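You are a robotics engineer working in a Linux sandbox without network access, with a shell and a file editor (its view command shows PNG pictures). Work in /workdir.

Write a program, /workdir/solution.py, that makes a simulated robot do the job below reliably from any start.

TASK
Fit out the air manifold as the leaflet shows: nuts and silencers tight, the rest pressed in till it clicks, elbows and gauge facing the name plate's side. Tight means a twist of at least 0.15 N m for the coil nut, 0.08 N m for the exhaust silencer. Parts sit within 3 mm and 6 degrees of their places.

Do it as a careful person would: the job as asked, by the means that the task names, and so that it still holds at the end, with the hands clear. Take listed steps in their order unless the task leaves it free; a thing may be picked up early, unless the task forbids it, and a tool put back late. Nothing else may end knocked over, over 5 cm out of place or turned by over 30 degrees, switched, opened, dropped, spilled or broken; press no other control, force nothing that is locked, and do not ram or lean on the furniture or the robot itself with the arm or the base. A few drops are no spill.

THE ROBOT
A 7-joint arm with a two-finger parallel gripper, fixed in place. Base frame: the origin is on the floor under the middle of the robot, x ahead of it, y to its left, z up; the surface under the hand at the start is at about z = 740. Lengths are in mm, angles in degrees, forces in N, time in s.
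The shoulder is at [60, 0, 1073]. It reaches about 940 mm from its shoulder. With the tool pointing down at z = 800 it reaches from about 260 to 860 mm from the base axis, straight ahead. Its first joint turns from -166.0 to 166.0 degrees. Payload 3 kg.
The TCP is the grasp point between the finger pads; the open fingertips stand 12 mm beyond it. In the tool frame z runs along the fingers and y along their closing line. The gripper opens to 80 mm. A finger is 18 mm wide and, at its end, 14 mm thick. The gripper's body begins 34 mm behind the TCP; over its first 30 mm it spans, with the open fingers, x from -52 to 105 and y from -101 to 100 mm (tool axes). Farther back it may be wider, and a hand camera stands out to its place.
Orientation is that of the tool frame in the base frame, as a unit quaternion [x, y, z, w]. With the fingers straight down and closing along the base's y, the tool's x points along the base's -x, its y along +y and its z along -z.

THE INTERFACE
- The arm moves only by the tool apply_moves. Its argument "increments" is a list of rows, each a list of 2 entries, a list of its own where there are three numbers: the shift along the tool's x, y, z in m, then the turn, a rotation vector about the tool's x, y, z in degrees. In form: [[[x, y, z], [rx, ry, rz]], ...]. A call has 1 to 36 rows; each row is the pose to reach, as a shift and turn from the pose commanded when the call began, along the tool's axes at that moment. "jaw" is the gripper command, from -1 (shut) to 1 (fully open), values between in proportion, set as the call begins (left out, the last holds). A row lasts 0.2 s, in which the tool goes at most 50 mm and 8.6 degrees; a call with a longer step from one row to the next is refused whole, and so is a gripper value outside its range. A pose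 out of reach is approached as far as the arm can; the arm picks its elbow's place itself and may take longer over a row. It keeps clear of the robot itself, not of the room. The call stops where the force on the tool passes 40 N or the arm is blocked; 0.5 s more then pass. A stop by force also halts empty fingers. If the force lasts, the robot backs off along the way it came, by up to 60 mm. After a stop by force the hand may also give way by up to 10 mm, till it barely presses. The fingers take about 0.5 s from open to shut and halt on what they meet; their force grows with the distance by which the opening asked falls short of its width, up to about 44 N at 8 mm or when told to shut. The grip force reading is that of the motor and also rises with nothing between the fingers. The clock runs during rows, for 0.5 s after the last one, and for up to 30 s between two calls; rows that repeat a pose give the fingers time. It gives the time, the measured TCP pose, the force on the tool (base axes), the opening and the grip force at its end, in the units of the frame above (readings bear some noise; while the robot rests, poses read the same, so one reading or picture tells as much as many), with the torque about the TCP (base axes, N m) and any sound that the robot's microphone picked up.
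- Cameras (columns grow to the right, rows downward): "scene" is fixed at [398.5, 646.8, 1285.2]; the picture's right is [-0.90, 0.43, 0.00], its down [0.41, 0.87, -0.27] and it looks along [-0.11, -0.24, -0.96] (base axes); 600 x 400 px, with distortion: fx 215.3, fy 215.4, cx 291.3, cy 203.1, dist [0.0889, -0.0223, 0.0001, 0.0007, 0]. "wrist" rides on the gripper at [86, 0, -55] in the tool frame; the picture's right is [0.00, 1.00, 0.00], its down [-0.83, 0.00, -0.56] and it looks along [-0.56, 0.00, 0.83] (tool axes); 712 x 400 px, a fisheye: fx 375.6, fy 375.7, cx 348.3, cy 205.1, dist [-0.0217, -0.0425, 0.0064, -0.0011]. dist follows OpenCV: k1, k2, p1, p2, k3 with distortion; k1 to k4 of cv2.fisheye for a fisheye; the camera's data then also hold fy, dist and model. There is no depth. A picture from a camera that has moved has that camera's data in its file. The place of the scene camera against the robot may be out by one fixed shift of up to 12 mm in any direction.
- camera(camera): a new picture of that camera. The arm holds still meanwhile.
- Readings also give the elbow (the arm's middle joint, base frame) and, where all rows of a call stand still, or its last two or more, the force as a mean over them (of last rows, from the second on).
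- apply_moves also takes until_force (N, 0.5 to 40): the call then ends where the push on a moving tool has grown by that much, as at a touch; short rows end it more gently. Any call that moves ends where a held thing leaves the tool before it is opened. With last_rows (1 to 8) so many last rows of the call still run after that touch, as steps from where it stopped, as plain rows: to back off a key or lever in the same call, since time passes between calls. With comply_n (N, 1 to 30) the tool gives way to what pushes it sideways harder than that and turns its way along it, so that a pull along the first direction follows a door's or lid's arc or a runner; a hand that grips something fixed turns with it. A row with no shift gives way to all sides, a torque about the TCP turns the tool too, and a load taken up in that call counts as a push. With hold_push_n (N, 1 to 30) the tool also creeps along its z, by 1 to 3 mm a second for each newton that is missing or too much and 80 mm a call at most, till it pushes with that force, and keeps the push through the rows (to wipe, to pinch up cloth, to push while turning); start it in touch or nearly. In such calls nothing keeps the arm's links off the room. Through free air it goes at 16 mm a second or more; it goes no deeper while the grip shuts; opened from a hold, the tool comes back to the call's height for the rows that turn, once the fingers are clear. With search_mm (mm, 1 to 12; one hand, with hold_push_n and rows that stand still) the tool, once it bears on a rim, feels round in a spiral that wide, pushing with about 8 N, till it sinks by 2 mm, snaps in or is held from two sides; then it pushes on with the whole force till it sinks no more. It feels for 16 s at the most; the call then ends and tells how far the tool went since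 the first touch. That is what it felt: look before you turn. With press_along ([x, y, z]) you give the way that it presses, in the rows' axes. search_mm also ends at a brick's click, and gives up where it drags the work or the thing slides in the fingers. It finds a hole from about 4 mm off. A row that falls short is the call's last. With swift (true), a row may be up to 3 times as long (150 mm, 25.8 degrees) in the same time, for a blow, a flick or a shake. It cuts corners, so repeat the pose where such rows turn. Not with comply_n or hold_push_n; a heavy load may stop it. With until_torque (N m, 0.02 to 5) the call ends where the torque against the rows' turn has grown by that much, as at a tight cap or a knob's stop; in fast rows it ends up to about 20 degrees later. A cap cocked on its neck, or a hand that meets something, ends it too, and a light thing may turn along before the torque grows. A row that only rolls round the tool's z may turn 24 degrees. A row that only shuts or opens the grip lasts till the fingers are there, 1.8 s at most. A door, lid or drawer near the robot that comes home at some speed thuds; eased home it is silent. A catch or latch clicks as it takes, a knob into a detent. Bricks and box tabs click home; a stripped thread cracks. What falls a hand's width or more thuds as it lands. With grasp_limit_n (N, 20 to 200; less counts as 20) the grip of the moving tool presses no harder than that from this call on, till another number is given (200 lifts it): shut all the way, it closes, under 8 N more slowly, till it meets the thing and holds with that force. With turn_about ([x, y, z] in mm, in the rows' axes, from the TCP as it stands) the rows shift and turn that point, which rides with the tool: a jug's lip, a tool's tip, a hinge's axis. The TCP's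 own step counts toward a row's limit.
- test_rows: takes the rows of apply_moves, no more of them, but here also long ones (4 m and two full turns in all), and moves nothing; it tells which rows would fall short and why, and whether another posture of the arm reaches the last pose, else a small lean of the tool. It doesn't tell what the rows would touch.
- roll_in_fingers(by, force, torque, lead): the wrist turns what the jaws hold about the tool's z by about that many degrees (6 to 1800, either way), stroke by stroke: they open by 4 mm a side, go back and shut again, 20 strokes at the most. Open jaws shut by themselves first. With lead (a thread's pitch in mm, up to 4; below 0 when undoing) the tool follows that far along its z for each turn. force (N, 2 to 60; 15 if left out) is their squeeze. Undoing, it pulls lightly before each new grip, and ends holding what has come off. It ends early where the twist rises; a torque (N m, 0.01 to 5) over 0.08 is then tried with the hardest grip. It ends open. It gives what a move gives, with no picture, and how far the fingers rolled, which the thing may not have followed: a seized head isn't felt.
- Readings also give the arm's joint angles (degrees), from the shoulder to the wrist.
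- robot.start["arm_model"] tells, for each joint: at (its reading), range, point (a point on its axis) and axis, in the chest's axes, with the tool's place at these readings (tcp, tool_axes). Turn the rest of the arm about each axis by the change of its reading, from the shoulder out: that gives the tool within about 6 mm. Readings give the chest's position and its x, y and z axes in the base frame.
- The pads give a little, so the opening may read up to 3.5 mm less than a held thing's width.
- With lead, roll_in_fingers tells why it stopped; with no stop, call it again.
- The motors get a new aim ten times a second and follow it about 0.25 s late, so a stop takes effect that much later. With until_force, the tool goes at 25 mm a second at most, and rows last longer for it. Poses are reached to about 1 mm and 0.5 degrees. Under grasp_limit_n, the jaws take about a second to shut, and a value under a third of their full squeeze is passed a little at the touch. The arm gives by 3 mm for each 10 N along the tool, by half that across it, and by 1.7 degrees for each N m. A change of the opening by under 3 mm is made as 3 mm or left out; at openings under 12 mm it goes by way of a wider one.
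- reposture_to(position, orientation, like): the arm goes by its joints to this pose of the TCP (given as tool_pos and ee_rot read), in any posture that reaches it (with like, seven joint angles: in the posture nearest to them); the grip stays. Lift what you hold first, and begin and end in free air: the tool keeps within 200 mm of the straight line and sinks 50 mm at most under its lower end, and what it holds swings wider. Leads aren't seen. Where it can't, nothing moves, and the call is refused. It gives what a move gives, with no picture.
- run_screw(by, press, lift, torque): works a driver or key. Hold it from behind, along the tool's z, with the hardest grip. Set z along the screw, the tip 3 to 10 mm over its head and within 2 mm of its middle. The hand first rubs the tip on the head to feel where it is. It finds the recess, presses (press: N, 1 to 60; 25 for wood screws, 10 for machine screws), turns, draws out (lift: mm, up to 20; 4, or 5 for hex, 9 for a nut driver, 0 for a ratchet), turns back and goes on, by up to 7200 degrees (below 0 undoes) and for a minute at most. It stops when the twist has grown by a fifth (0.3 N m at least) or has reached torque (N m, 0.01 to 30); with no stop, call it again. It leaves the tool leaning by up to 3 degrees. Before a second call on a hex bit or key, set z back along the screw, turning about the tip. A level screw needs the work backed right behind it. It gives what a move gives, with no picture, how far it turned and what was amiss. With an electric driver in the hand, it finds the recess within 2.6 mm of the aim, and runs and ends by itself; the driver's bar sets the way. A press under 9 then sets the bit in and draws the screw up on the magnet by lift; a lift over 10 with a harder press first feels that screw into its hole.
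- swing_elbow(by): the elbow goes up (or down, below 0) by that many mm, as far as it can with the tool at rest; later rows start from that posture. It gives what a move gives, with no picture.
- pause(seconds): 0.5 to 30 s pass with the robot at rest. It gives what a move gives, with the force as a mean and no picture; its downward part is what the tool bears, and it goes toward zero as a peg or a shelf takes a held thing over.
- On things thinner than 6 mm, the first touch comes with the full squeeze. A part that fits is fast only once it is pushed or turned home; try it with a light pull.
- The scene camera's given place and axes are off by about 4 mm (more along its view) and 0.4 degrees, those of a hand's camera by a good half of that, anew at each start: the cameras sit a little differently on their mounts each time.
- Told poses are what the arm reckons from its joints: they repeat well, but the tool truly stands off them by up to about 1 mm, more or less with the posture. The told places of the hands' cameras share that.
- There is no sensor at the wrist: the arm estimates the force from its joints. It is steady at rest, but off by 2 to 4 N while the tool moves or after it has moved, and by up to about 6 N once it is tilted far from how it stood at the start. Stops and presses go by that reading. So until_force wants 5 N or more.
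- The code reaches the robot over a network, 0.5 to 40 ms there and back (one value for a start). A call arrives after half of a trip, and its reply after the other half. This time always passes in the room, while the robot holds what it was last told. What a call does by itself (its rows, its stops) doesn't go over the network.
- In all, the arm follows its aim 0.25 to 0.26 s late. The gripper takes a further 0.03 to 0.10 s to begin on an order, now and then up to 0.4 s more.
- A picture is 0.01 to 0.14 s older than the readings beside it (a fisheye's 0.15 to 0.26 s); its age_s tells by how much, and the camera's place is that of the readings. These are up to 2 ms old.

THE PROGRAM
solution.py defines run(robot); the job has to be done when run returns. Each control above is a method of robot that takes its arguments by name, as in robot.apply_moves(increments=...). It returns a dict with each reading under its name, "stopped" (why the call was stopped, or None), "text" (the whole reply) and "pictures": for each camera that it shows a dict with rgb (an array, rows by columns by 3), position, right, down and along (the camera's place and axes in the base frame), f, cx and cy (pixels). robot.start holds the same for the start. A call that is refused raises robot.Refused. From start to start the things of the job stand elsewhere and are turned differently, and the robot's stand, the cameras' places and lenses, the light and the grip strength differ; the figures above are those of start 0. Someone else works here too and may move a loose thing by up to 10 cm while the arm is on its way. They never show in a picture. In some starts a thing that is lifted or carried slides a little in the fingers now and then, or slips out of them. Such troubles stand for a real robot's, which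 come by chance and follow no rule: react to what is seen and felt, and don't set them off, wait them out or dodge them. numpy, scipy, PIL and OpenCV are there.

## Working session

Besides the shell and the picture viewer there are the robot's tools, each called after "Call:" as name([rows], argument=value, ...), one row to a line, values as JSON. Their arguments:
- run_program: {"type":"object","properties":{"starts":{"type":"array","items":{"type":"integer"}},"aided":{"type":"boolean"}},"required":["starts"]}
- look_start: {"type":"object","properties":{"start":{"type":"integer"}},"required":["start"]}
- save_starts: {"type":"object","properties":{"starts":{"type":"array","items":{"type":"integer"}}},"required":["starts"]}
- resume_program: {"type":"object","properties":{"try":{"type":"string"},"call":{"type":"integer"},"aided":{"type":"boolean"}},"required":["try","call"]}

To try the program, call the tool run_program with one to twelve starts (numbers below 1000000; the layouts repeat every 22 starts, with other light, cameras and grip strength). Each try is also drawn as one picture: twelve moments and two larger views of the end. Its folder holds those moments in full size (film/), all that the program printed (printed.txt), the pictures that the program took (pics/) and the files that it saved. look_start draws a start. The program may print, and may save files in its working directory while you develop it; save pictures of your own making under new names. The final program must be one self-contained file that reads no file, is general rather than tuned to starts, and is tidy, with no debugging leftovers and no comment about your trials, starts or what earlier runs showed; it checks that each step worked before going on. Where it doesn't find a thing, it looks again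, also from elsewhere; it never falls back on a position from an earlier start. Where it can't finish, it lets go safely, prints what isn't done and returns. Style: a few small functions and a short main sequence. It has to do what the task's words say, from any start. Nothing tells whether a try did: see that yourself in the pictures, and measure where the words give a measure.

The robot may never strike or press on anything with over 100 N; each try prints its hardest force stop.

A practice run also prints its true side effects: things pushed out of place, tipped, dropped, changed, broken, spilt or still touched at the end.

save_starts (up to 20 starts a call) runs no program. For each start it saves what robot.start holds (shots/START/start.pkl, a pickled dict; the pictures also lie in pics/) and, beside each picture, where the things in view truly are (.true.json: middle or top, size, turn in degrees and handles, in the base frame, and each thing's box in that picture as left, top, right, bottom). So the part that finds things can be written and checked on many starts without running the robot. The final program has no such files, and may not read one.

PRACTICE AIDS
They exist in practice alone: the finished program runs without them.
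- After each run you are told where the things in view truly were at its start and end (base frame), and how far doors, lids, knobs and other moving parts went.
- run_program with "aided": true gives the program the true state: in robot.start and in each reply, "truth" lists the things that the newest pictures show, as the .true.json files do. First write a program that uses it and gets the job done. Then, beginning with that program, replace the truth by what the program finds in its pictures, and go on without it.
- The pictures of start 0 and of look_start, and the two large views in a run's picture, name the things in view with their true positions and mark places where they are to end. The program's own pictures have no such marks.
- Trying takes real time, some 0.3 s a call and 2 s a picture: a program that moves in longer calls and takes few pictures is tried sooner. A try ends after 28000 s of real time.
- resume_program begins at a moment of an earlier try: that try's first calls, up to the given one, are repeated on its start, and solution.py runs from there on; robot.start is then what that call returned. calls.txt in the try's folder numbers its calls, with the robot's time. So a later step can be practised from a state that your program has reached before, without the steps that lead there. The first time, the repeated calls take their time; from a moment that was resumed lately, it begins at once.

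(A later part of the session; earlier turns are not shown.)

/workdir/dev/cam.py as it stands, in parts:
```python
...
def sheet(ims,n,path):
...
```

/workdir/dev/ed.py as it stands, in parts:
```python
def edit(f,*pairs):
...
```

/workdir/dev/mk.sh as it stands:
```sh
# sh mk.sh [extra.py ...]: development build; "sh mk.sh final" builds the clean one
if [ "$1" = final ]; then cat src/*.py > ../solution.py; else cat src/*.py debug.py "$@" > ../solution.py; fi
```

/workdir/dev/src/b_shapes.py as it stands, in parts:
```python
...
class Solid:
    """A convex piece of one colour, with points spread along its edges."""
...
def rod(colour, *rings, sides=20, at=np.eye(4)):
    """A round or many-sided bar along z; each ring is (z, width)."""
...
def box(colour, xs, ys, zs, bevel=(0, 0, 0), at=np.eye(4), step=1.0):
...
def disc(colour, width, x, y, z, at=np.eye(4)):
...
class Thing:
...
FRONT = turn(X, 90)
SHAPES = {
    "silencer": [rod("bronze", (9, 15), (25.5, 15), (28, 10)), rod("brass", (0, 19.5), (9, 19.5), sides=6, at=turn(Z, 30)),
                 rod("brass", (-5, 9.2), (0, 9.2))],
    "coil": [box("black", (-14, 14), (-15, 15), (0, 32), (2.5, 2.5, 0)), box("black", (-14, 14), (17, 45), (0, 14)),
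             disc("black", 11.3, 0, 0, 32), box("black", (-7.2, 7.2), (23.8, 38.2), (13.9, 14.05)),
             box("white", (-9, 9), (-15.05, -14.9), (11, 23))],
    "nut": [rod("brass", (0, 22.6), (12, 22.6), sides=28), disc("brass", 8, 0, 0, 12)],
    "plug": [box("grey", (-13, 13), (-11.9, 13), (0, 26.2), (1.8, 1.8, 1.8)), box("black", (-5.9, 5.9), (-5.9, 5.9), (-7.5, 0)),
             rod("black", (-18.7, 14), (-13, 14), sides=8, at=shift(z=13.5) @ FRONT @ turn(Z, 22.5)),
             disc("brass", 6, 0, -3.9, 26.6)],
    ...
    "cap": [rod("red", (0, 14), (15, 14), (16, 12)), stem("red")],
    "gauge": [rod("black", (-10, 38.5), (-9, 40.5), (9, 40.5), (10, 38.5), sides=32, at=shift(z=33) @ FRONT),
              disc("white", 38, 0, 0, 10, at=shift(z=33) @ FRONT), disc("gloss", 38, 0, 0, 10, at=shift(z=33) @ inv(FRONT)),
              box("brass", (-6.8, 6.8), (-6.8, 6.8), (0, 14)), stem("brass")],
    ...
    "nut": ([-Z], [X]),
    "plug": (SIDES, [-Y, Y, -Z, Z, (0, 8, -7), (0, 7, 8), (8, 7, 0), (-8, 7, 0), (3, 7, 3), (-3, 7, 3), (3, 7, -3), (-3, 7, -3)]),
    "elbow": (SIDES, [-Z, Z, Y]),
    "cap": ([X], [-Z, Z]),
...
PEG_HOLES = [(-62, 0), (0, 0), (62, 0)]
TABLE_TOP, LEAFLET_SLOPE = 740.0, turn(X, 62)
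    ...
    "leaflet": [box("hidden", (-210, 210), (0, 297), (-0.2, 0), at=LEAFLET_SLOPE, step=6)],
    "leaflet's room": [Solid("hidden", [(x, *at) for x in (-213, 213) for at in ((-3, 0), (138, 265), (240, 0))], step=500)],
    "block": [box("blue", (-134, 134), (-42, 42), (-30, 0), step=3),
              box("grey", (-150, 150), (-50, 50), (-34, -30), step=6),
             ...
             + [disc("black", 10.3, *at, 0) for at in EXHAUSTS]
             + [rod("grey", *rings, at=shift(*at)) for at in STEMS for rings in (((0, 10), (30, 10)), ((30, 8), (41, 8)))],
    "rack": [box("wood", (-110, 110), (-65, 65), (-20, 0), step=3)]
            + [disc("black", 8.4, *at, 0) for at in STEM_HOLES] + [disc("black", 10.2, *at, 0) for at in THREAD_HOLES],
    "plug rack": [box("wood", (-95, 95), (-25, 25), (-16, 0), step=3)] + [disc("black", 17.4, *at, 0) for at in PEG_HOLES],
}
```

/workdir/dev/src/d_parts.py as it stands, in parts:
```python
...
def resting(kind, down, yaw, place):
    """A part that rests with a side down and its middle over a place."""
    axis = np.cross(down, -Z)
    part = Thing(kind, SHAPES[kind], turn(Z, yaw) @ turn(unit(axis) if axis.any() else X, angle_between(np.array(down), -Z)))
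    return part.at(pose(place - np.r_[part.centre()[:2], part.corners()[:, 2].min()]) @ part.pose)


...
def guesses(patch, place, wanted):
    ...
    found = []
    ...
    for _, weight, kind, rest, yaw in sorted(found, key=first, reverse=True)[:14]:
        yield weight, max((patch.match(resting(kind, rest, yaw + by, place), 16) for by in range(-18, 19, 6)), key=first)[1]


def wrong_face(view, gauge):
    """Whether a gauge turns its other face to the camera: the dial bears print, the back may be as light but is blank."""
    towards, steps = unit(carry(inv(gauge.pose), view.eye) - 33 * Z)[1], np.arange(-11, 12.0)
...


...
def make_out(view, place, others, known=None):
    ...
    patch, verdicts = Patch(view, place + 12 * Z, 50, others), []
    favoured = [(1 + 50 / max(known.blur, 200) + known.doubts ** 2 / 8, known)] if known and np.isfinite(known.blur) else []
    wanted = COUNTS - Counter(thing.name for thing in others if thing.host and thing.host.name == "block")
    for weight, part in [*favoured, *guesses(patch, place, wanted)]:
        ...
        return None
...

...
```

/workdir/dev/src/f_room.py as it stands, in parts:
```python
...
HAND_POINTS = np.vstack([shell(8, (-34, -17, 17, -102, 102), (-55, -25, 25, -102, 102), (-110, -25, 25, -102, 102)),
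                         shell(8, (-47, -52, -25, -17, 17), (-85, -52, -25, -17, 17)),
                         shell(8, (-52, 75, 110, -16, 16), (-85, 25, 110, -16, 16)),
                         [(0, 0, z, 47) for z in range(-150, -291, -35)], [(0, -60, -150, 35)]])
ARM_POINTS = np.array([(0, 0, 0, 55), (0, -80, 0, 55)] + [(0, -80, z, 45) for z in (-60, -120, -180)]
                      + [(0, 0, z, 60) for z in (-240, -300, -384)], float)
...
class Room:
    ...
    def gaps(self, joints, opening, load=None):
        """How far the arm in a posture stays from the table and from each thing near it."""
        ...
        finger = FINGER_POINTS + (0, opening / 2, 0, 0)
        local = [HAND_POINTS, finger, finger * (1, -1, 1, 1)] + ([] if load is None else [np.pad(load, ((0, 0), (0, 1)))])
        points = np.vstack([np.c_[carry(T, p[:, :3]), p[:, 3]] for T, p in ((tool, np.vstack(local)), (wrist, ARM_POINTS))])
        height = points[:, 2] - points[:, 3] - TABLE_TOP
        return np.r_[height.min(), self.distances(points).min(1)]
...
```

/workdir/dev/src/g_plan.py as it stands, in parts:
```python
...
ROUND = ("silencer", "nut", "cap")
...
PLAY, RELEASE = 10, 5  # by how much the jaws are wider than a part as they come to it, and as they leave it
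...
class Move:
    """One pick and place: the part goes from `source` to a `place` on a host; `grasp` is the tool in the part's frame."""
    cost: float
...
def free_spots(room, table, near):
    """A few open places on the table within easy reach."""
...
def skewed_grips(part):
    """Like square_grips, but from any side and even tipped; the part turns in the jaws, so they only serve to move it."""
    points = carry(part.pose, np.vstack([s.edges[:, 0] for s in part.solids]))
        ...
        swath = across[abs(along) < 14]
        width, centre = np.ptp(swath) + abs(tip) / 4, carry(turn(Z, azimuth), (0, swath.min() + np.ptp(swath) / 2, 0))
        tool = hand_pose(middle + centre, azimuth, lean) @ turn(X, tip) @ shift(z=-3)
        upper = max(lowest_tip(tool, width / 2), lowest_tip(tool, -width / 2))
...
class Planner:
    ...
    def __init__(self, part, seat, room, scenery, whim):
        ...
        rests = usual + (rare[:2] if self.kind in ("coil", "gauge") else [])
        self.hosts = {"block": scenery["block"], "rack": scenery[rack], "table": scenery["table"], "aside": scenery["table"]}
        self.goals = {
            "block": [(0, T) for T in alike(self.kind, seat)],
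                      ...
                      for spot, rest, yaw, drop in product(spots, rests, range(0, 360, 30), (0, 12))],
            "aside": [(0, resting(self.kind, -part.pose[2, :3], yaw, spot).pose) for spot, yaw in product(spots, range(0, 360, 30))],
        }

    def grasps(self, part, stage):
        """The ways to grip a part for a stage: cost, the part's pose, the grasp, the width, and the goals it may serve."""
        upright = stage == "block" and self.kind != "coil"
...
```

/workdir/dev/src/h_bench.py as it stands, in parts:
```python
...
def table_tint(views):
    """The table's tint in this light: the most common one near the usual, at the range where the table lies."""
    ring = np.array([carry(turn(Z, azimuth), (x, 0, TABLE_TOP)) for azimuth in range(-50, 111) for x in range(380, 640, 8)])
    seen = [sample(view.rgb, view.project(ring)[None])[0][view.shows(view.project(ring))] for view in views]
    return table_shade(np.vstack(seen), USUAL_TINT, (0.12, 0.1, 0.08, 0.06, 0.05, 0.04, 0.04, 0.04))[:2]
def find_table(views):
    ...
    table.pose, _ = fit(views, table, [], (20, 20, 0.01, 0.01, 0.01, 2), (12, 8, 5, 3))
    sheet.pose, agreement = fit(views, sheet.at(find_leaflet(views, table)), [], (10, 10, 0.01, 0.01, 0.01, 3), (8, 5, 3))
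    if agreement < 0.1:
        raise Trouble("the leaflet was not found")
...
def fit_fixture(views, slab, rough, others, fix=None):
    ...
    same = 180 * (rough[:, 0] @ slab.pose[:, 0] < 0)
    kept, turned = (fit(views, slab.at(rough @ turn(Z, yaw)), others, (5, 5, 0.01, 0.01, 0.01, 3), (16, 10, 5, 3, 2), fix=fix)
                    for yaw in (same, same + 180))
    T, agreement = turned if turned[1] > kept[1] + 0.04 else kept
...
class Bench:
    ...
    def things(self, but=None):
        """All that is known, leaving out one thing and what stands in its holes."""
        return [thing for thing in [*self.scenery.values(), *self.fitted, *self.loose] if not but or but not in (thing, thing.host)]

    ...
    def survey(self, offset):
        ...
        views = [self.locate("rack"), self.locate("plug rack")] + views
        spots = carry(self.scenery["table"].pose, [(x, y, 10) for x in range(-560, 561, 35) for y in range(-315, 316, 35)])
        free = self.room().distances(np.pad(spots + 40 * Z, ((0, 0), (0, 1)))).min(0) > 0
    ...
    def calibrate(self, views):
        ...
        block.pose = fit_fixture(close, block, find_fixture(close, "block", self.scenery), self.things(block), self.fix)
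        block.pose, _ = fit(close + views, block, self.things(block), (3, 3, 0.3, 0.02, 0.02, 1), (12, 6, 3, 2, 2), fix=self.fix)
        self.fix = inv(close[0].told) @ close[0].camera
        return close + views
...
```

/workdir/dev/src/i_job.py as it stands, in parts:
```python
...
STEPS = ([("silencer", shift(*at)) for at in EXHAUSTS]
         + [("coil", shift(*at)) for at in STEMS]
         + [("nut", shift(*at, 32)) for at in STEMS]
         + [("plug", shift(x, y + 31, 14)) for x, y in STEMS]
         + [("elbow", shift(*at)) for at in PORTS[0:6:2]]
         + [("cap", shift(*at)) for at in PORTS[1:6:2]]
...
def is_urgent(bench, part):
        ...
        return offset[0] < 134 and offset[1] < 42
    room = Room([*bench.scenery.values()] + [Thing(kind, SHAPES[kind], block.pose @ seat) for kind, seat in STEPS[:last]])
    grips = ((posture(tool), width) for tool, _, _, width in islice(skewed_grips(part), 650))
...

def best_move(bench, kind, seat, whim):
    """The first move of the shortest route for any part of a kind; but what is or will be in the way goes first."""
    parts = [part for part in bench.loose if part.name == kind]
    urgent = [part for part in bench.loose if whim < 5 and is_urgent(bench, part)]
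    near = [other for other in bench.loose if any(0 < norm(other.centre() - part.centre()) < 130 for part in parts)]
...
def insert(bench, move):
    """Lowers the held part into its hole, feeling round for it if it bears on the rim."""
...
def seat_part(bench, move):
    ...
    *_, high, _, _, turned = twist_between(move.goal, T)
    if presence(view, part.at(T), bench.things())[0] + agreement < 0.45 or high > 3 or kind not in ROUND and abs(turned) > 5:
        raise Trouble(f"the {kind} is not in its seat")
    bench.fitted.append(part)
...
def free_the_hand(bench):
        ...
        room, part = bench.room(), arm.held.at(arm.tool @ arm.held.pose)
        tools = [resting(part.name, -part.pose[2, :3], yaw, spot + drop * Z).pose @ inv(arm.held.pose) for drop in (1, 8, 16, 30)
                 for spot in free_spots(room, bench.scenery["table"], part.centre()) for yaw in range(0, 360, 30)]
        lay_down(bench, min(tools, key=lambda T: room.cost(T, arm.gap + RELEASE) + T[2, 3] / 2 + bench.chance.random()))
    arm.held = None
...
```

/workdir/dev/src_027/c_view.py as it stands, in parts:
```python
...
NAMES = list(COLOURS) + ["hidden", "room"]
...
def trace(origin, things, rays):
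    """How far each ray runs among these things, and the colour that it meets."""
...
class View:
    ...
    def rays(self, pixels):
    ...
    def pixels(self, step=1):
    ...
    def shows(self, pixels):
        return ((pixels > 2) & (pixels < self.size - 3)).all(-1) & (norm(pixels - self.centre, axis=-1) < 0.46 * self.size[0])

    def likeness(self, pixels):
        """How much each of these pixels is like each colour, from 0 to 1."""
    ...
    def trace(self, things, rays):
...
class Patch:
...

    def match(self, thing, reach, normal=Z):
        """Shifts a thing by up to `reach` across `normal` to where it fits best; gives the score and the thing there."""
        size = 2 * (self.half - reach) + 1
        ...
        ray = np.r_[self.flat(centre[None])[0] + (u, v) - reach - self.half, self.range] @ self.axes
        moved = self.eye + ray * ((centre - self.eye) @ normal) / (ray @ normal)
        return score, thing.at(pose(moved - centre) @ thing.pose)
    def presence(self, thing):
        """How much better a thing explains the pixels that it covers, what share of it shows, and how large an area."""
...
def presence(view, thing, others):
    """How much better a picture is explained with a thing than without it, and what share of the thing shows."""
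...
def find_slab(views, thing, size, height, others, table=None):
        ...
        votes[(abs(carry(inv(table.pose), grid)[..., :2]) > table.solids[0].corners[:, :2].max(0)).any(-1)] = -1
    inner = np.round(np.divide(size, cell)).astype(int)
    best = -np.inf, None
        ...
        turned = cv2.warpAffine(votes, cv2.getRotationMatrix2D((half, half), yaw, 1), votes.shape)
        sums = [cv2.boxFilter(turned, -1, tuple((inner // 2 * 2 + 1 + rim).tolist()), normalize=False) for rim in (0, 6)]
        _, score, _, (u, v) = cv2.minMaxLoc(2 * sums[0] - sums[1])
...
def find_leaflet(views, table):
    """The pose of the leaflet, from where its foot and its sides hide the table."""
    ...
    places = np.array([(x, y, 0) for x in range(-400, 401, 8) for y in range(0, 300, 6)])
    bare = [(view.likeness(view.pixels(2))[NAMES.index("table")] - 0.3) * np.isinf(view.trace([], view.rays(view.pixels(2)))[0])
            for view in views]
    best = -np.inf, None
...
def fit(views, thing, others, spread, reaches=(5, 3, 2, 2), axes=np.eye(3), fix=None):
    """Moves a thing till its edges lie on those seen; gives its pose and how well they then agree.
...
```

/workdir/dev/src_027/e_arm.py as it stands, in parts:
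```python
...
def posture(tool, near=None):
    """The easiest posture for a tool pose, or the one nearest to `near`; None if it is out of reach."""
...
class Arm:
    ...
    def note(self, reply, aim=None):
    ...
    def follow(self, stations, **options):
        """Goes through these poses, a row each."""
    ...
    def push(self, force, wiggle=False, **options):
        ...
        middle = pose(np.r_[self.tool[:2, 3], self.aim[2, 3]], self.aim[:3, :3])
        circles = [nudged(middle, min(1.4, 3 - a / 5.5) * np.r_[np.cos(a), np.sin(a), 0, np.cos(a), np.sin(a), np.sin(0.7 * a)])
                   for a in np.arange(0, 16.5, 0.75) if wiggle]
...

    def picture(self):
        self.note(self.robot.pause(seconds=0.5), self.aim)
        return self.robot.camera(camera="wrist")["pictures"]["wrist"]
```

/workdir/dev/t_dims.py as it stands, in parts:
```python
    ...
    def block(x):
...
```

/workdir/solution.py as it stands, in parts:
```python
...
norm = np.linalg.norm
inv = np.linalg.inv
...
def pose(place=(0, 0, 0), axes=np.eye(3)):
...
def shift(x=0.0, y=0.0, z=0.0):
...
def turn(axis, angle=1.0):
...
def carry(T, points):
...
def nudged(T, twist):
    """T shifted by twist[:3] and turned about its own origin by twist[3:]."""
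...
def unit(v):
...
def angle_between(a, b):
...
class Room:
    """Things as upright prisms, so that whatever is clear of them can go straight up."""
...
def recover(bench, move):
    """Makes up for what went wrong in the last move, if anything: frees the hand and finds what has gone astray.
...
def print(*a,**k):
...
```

View /tmp/a.png

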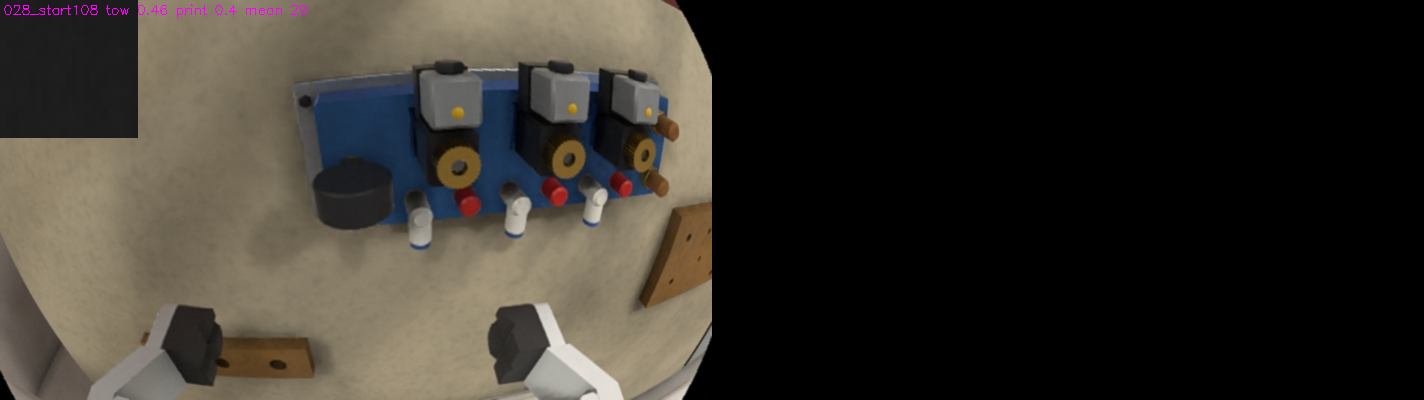

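```bash
cd /workdir/dev
cp -r src src_028; sh mk.sh final; python3 - <<'F'
import ast,re,collections
s=open('/workdir/solution.py').read(); t=ast.parse(s)
defs=[]
for n in t.body:
    if isinstance(n,(ast.FunctionDef,ast.ClassDef)):
        defs.append(n.name)
        if isinstance(n,ast.ClassDef): defs+=[m.name for m in n.body if isinstance(m,ast.FunctionDef)]
    elif isinstance(n,ast.Assign): defs+=[x.id for tg in n.targets for x in ast.walk(tg) if isinstance(x,ast.Name)]
    elif isinstance(n,(ast.Import,ast.ImportFrom)): defs+=[(a.asname or a.name) for a in n.names]
use=collections.Counter([x.id for x in ast.walk(t) if isinstance(x,ast.Name) and isinstance(x.ctx,ast.Load)]+[x.attr for x in ast.walk(t) if isinstance(x,ast.Attribute)])
print('unused',[d for d in defs if not use[d]])
for f in ast.walk(t):
    if isinstance(f,ast.FunctionDef):
        loads={x.id for x in ast.walk(f) if isinstance(x,ast.Name) and isinstance(x.ctx,ast.Load)}
        st={x.id for x in ast.walk(f) if isinstance(x,ast.Name) and isinstance(x.ctx,ast.Store)}|{a.arg for a in f.args.args}
        u=st-loads-{'_','self'}
        if u: print(f.name,u)
L=s.split('\n'); print(len(L),'lines; >120:',sum(len(l)>120 for l in L),'>130:',[(i+1,len(l)) for i,l in enumerate(L) if len(l)>130])
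print(sorted(((f.end_lineno-f.lineno+1,f.name) for f in ast.walk(t) if isinstance(f,ast.FunctionDef)),reverse=True)[:10])
F
awk 'length>120{print FILENAME":"FNR": "length}' src/*.py | tr '\n' ' '
```

```text
unused ['__init__', '__init__', '__init__', '__init__', '__init__', '__init__', '__init__', 'run']
1448 lines; >120: 33 >130: [(915, 133), (1020, 132)]
[(32, 'fit'), (25, 'find_slab'), (24, 'take'), (22, 'postures'), (20, 'make_out'), (20, 'insert'), (19, 'find_leaflet'), (18, 'sight'), (18, 'recover'), (18, 'fit_part')]
src/b_shapes.py:82: 123 src/b_shapes.py:88: 128 src/b_shapes.py:95: 124 src/b_shapes.py:105: 130 src/b_shapes.py:122: 125 src/b_shapes.py:128: 123 src/b_shapes.py:131: 123 src/c_view.py:97: 126 src/c_view.py:141: 121 src/c_view.py:191: 121 src/c_view.py:203: 128 src/d_parts.py:9: 125 src/d_parts.py:42: 124 src/d_parts.py:46: 122 src/d_parts.py:62: 124 src/e_arm.py:131: 128 src/f_room.py:50: 122 src/f_room.py:51: 124 src/g_plan.py:27: 122 src/g_plan.py:76: 122 src/g_plan.py:102: 125 src/g_plan.py:108: 133 src/g_plan.py:112: 123 src/h_bench.py:21: 124 src/h_bench.py:32: 122 src/h_bench.py:48: 126 src/h_bench.py:67: 132 src/h_bench.py:121: 123 src/h_bench.py:135: 129 src/i_job.py:19: 122 src/i_job.py:21: 121 src/i_job.py:193: 125 src/i_job.py:218: 129 
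```

```bash
cd /workdir/dev; cat > /tmp/e2.py <<'F'
import sys; sys.path.insert(0,'/workdir/dev')
from ed import edit
edit('b_shapes.py',
 ('''    "silencer": [rod("bronze", (9, 15), (25.5, 15), (28, 10)), rod("brass", (0, 19.5), (9, 19.5), sides=6, at=turn(Z, 30)),
                 rod("brass", (-5, 9.2), (0, 9.2))],''',
  '''    "silencer": [rod("bronze", (9, 15), (25.5, 15), (28, 10)),
                 rod("brass", (0, 19.5), (9, 19.5), sides=6, at=turn(Z, 30)), rod("brass", (-5, 9.2), (0, 9.2))],'''),
 ('''(0, 26.2), (1.8, 1.8, 1.8)), box("black", (-5.9''','''(0, 26.2), (1.8, 1.8, 1.8)),
             box("black", (-5.9'''),
 ('''at=shift(z=33) @ FRONT), disc("gloss"''','''at=shift(z=33) @ FRONT),
              disc("gloss"'''),
 ('''(0, 7, 8), (8, 7, 0), (-8, 7, 0), (3, 7, 3), (-3, 7, 3), (3, 7, -3), (-3, 7, -3)]),''',
  '''(0, 7, 8), (8, 7, 0), (-8, 7, 0),
                     (3, 7, 3), (-3, 7, 3), (3, 7, -3), (-3, 7, -3)]),'''),
 ('''[Solid("hidden", [(x, *at) for x in (-213, 213) for at in ((-3, 0), (138, 265), (240, 0))], step=500)],''',
  '''[Solid("hidden", [(x, *at) for x in (-213, 213) for at in ((-3, 0), (138, 265), (240, 0))],
                             step=500)],'''),
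 ('''             + [rod("grey", *rings, at=shift(*at)) for at in STEMS for rings in (((0, 10), (30, 10)), ((30, 8), (41, 8)))],''',
  '''             + [rod("grey", *rings, at=shift(*at))
                for at in STEMS for rings in (((0, 10), (30, 10)), ((30, 8), (41, 8)))],'''),
 ('''step=3)] + [disc("black", 17.4, *at, 0) for at in PEG_HOLES],
}
''','''step=3)]
                 + [disc("black", 17.4, *at, 0) for at in PEG_HOLES],
}


'''))
edit('c_view.py',
 ('''        return ((pixels > 2) & (pixels < self.size - 3)).all(-1) & (norm(pixels - self.centre, axis=-1) < 0.46 * self.size[0])''',
  '''        framed = ((pixels > 2) & (pixels < self.size - 3)).all(-1)
        return framed & (norm(pixels - self.centre, axis=-1) < 0.46 * self.size[0])'''),
 ('''"""Shifts a thing by up to `reach` across `normal` to where it fits best; gives the score and the thing there."""''',
  '''"""Slides a thing by up to `reach` to where it fits best; gives the score and the thing there."""'''),
 ('def match(self, thing, reach, normal=Z):','def match(self, thing, reach):'),
 ('ray * ((centre - self.eye) @ normal) / (ray @ normal)','ray * (centre - self.eye)[2] / ray[2]'),
 ('''        sums = [cv2.boxFilter(turned, -1, tuple((inner // 2 * 2 + 1 + rim).tolist()), normalize=False) for rim in (0, 6)]''',
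  '''        sums = [cv2.boxFilter(turned, -1, tuple((inner + rim).tolist()), normalize=False) for rim in (0, 6)]'''),
 ('''inner = np.round(np.divide(size, cell)).astype(int)''','''inner = np.round(np.divide(size, cell)).astype(int) // 2 * 2 + 1'''),
 ('''    bare = [(view.likeness(view.pixels(2))[NAMES.index("table")] - 0.3) * np.isinf(view.trace([], view.rays(view.pixels(2)))[0])
            for view in views]''',
  '''    bare = [(view.likeness(view.pixels(2))[NAMES.index("table")] - 0.3)
            * np.isinf(view.trace([], view.rays(view.pixels(2)))[0]) for view in views]'''))
edit('d_parts.py',
 ('''    part = Thing(kind, SHAPES[kind], turn(Z, yaw) @ turn(unit(axis) if axis.any() else X, angle_between(np.array(down), -Z)))
''','''    tipped = turn(unit(axis) if axis.any() else X, angle_between(np.array(down), -Z))
    part = Thing(kind, SHAPES[kind], turn(Z, yaw) @ tipped)
'''),
 ('''        yield weight, max((patch.match(resting(kind, rest, yaw + by, place), 16) for by in range(-18, 19, 6)), key=first)[1]''',
  '''        finer = (patch.match(resting(kind, rest, yaw + by, place), 16) for by in range(-18, 19, 6))
        yield weight, max(finer, key=first)[1]'''),
 ('''"""Whether a gauge turns its other face to the camera: the dial bears print, the back may be as light but is blank."""''',
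  '''"""Whether a gauge turns its other face to the camera: the dial bears print, the back may shine but is blank."""'''),
 ('''    favoured = [(1 + 50 / max(known.blur, 200) + known.doubts ** 2 / 8, known)] if known and np.isfinite(known.blur) else []
''','''    trusted = known and np.isfinite(known.blur)
    favoured = [(1 + 50 / max(known.blur, 200) + known.doubts ** 2 / 8, known)] if trusted else []
'''))
edit('e_arm.py',
 (('        circles = [nudged(middle','\n\n    def picture'),
  '''        circles = [np.r_[np.cos(a), np.sin(a), 0, np.cos(a), np.sin(a), np.sin(0.7 * a)] * min(1.4, 3 - a / 5.5)
                   for a in np.arange(0, 16.5, 0.75) if wiggle]
        stations = [self.aim] * 8 if "search_mm" in options else [nudged(middle, by) for by in circles] + [middle] * 8
        self.note(self.follow(stations, hold_push_n=force, press_along=(-self.aim[2, :3]).tolist(), **options), middle)'''))
edit('f_room.py',
 (('        local = [HAND_POINTS','        height ='),
  '''        carried = [] if load is None else [np.pad(load, ((0, 0), (0, 1)))]
        hand = np.vstack([HAND_POINTS, finger, finger * (1, -1, 1, 1), *carried])
        points = np.vstack([np.c_[carry(T, p[:, :3]), p[:, 3]] for T, p in ((tool, hand), (wrist, ARM_POINTS))])
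'''))
edit('g_plan.py',
 ('''"""One pick and place: the part goes from `source` to a `place` on a host; `grasp` is the tool in the part's frame."""''',
  '''"""One pick and place: a part goes from `source` to a `place` on a host; `grasp` is the tool in its frame."""'''),
 ('''        width, centre = np.ptp(swath) + abs(tip) / 4, carry(turn(Z, azimuth), (0, swath.min() + np.ptp(swath) / 2, 0))
''','''        width = np.ptp(swath) + abs(tip) / 4
        centre = carry(turn(Z, azimuth), (0, swath.min() + np.ptp(swath) / 2, 0))
'''),
 ('''"""Like square_grips, but from any side and even tipped; the part turns in the jaws, so they only serve to move it."""''',
  '''"""Like square_grips, but from any side and even tipped; the part turns in such a grip, so it is only moved."""'''),
 ('''        self.hosts = {"block": scenery["block"], "rack": scenery[rack], "table": scenery["table"], "aside": scenery["table"]}
''','''        self.hosts = {**scenery, "rack": scenery[rack], "aside": scenery["table"]}
'''),
 ('''            "aside": [(0, resting(self.kind, -part.pose[2, :3], yaw, spot).pose) for spot, yaw in product(spots, range(0, 360, 30))],''',
  '''            "aside": [(0, resting(self.kind, -part.pose[2, :3], yaw, spot).pose)
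                      for spot, yaw in product(spots, range(0, 360, 30))],'''),
 ('''"""The ways to grip a part for a stage: cost, the part's pose, the grasp, the width, and the goals it may serve."""''',
  '''"""The ways to grip a part for a stage: cost, the part's pose, grasp, width, and the goals that it serves."""'''))
edit('h_bench.py',
 ('''    ring = np.array([carry(turn(Z, azimuth), (x, 0, TABLE_TOP)) for azimuth in range(-50, 111) for x in range(380, 640, 8)])''',
  '''    ring = np.array([carry(turn(Z, azimuth), (x, 0, TABLE_TOP))
                     for azimuth in range(-50, 111) for x in range(380, 640, 8)])'''),
 ('''    sheet.pose, agreement = fit(views, sheet.at(find_leaflet(views, table)), [], (10, 10, 0.01, 0.01, 0.01, 3), (8, 5, 3))
''','''    sheet.pose = find_leaflet(views, table)
    sheet.pose, agreement = fit(views, sheet, [], (10, 10, 0.01, 0.01, 0.01, 3), (8, 5, 3))
'''),
 ('''    kept, turned = (fit(views, slab.at(rough @ turn(Z, yaw)), others, (5, 5, 0.01, 0.01, 0.01, 3), (16, 10, 5, 3, 2), fix=fix)
                    for yaw in (same, same + 180))''',
  '''    kept, turned = (fit(views, slab.at(rough @ turn(Z, yaw)), others, (5, 5, 0.01, 0.01, 0.01, 3), (16, 10, 5, 3, 2),
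                        fix=fix) for yaw in (same, same + 180))'''),
 ('''        return [thing for thing in [*self.scenery.values(), *self.fitted, *self.loose] if not but or but not in (thing, thing.host)]''',
  '''        known = [*self.scenery.values(), *self.fitted, *self.loose]
        return [thing for thing in known if not but or but not in (thing, thing.host)]'''),
 ('''        spots = carry(self.scenery["table"].pose, [(x, y, 10) for x in range(-560, 561, 35) for y in range(-315, 316, 35)])''',
  '''        spots = carry(self.scenery["table"].pose, list(product(range(-560, 561, 35), range(-315, 316, 35), [10])))'''),
 ('''        block.pose, _ = fit(close + views, block, self.things(block), (3, 3, 0.3, 0.02, 0.02, 1), (12, 6, 3, 2, 2), fix=self.fix)''',
  '''        block.pose, _ = fit(close + views, block, self.things(block), (3, 3, 0.3, 0.02, 0.02, 1), (12, 6, 3, 2, 2),
                            fix=self.fix)'''))
edit('i_job.py',
 (('    room = Room([*bench.scenery.values()] + [Thing(kind','\n\n\ndef best_move'),
  '''    earlier = [Thing(kind, SHAPES[kind], block.pose @ seat) for kind, seat in STEPS[:last]]
    room = Room([*bench.scenery.values(), *earlier])
    grips = ((posture(tool), width + PLAY) for tool, _, _, width in islice(skewed_grips(part), 650))
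    return last > len(bench.fitted) and not any(q is not None and room.gaps(q, gap)[1:].min() > 8 for q, gap in grips)'''),
 ('''    if presence(view, part.at(T), bench.things())[0] + agreement < 0.45 or high > 3 or kind not in ROUND and abs(turned) > 5:
''','''    present = presence(view, part.at(T), bench.things())[0] + agreement >= 0.45
    if not present or high > 3 or kind not in ROUND and abs(turned) > 5:
'''),
 ('''        tools = [resting(part.name, -part.pose[2, :3], yaw, spot + drop * Z).pose @ inv(arm.held.pose) for drop in (1, 8, 16, 30)
                 for spot in free_spots(room, bench.scenery["table"], part.centre()) for yaw in range(0, 360, 30)]
''','''        spots = free_spots(room, bench.scenery["table"], part.centre())
        tools = [resting(part.name, -part.pose[2, :3], yaw, spot + drop * Z).pose @ inv(arm.held.pose)
                 for drop, spot, yaw in product((1, 8, 16, 30), spots, range(0, 360, 30))]
'''))
F
python3 /tmp/e2.py; awk 'length>120{print FILENAME":"FNR": "length": "$0}' src/*.py; grep -n "\.match(" src/*.py; sh mk.sh final; grep -n -B3 "^# -----" ../solution.py | grep -v "^--$" | awk -F'[-:]' '{print}' | cut -c1-70 | head -60
```

```text
src/d_parts.py:39:            scores = np.array([patch.match(resting(kind, rest, yaw, place), 16)[0] for yaw in range(0, 360, 30)])
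src/d_parts.py:43:        finer = (patch.match(resting(kind, rest, yaw + by, place), 16) for by in range(-18, 19, 6))
12-from scipy.spatial import ConvexHull
13-from scipy.spatial.transform import Rotation
14-
15:# ---------------------------------------------------------------- 
68-    return (angle + 180) % 360 - 180
69-
70-
71:# ---------------------------------------------------------------- 
142-                                                   for part in par
143-
144-
145:# ----------------------------------------------------------------
208-}
209-
210-
211:# ----------------------------------------------------------------
325-        return trace(self.eye, things + self.fingers, rays)
326-
327-
328:# ----------------------------------------------------------------
427-    return best[1]
428-
429-
430:# ----------------------------------------------------------------
490-            dx = np.linalg.solve(J.T @ (J * weight[:, None]) + np.
491-        x, agreement = x + dx, weight.mean()
492-    return arrange(x), agreement
493:# ----------------------------------------------------------------
582-    return parts
583-
584-
585:# ----------------------------------------------------------------
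722-        return self.robot.camera(camera="wrist")["pictures"]["wris
723-
724-
725:# ----------------------------------------------------------------
818-        raise Trouble("there is no free way for the arm")
819-
820-
821:# ----------------------------------------------------------------
966-                     if len(route) == 1 or self.first_move(part.at
967-
968-
969:# ----------------------------------------------------------------
1161-            self.take_stock(self.look_down_at(self.spots[k], 230,
1162-
1163-
1164:# ---------------------------------------------------------------
1217-    return move
1218-
1219-
1220:# ---------------------------------------------------------------
1407-    return part in bench.loose and part.host is bench.scenery["bl
1408-
1409-
1410:# ---------------------------------------------------------------
```

```bash
cd /workdir/dev; python3 - <<'F'
import glob
fs=sorted(glob.glob('src/*.py'))
for f in fs:
    s=open(f).read().strip('\n')
    open(f,'w').write(s+('\n' if f==fs[-1] else '\n\n\n'))
F
python3 /tmp/t2.py | head -3; sh mk.sh; cp -r src src_029
```

```text
1059 ('gauge', array([278.7, 632.9, 779.7]), array([ 0., -0.,  1.]), array([ 1. , -0.3, -0. ])) 1.8
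1064 ('gauge', array([278.8, 632.8, 779.7]), array([ 0., -0.,  1.]), array([ 1. , -0.3, -0. ])) 1.8
1068 ('gauge', array([278.5, 632.9, 779.7]), array([ 0., -0.,  1.]), array([ 1. , -0.3, -0. ])) 1.7
```

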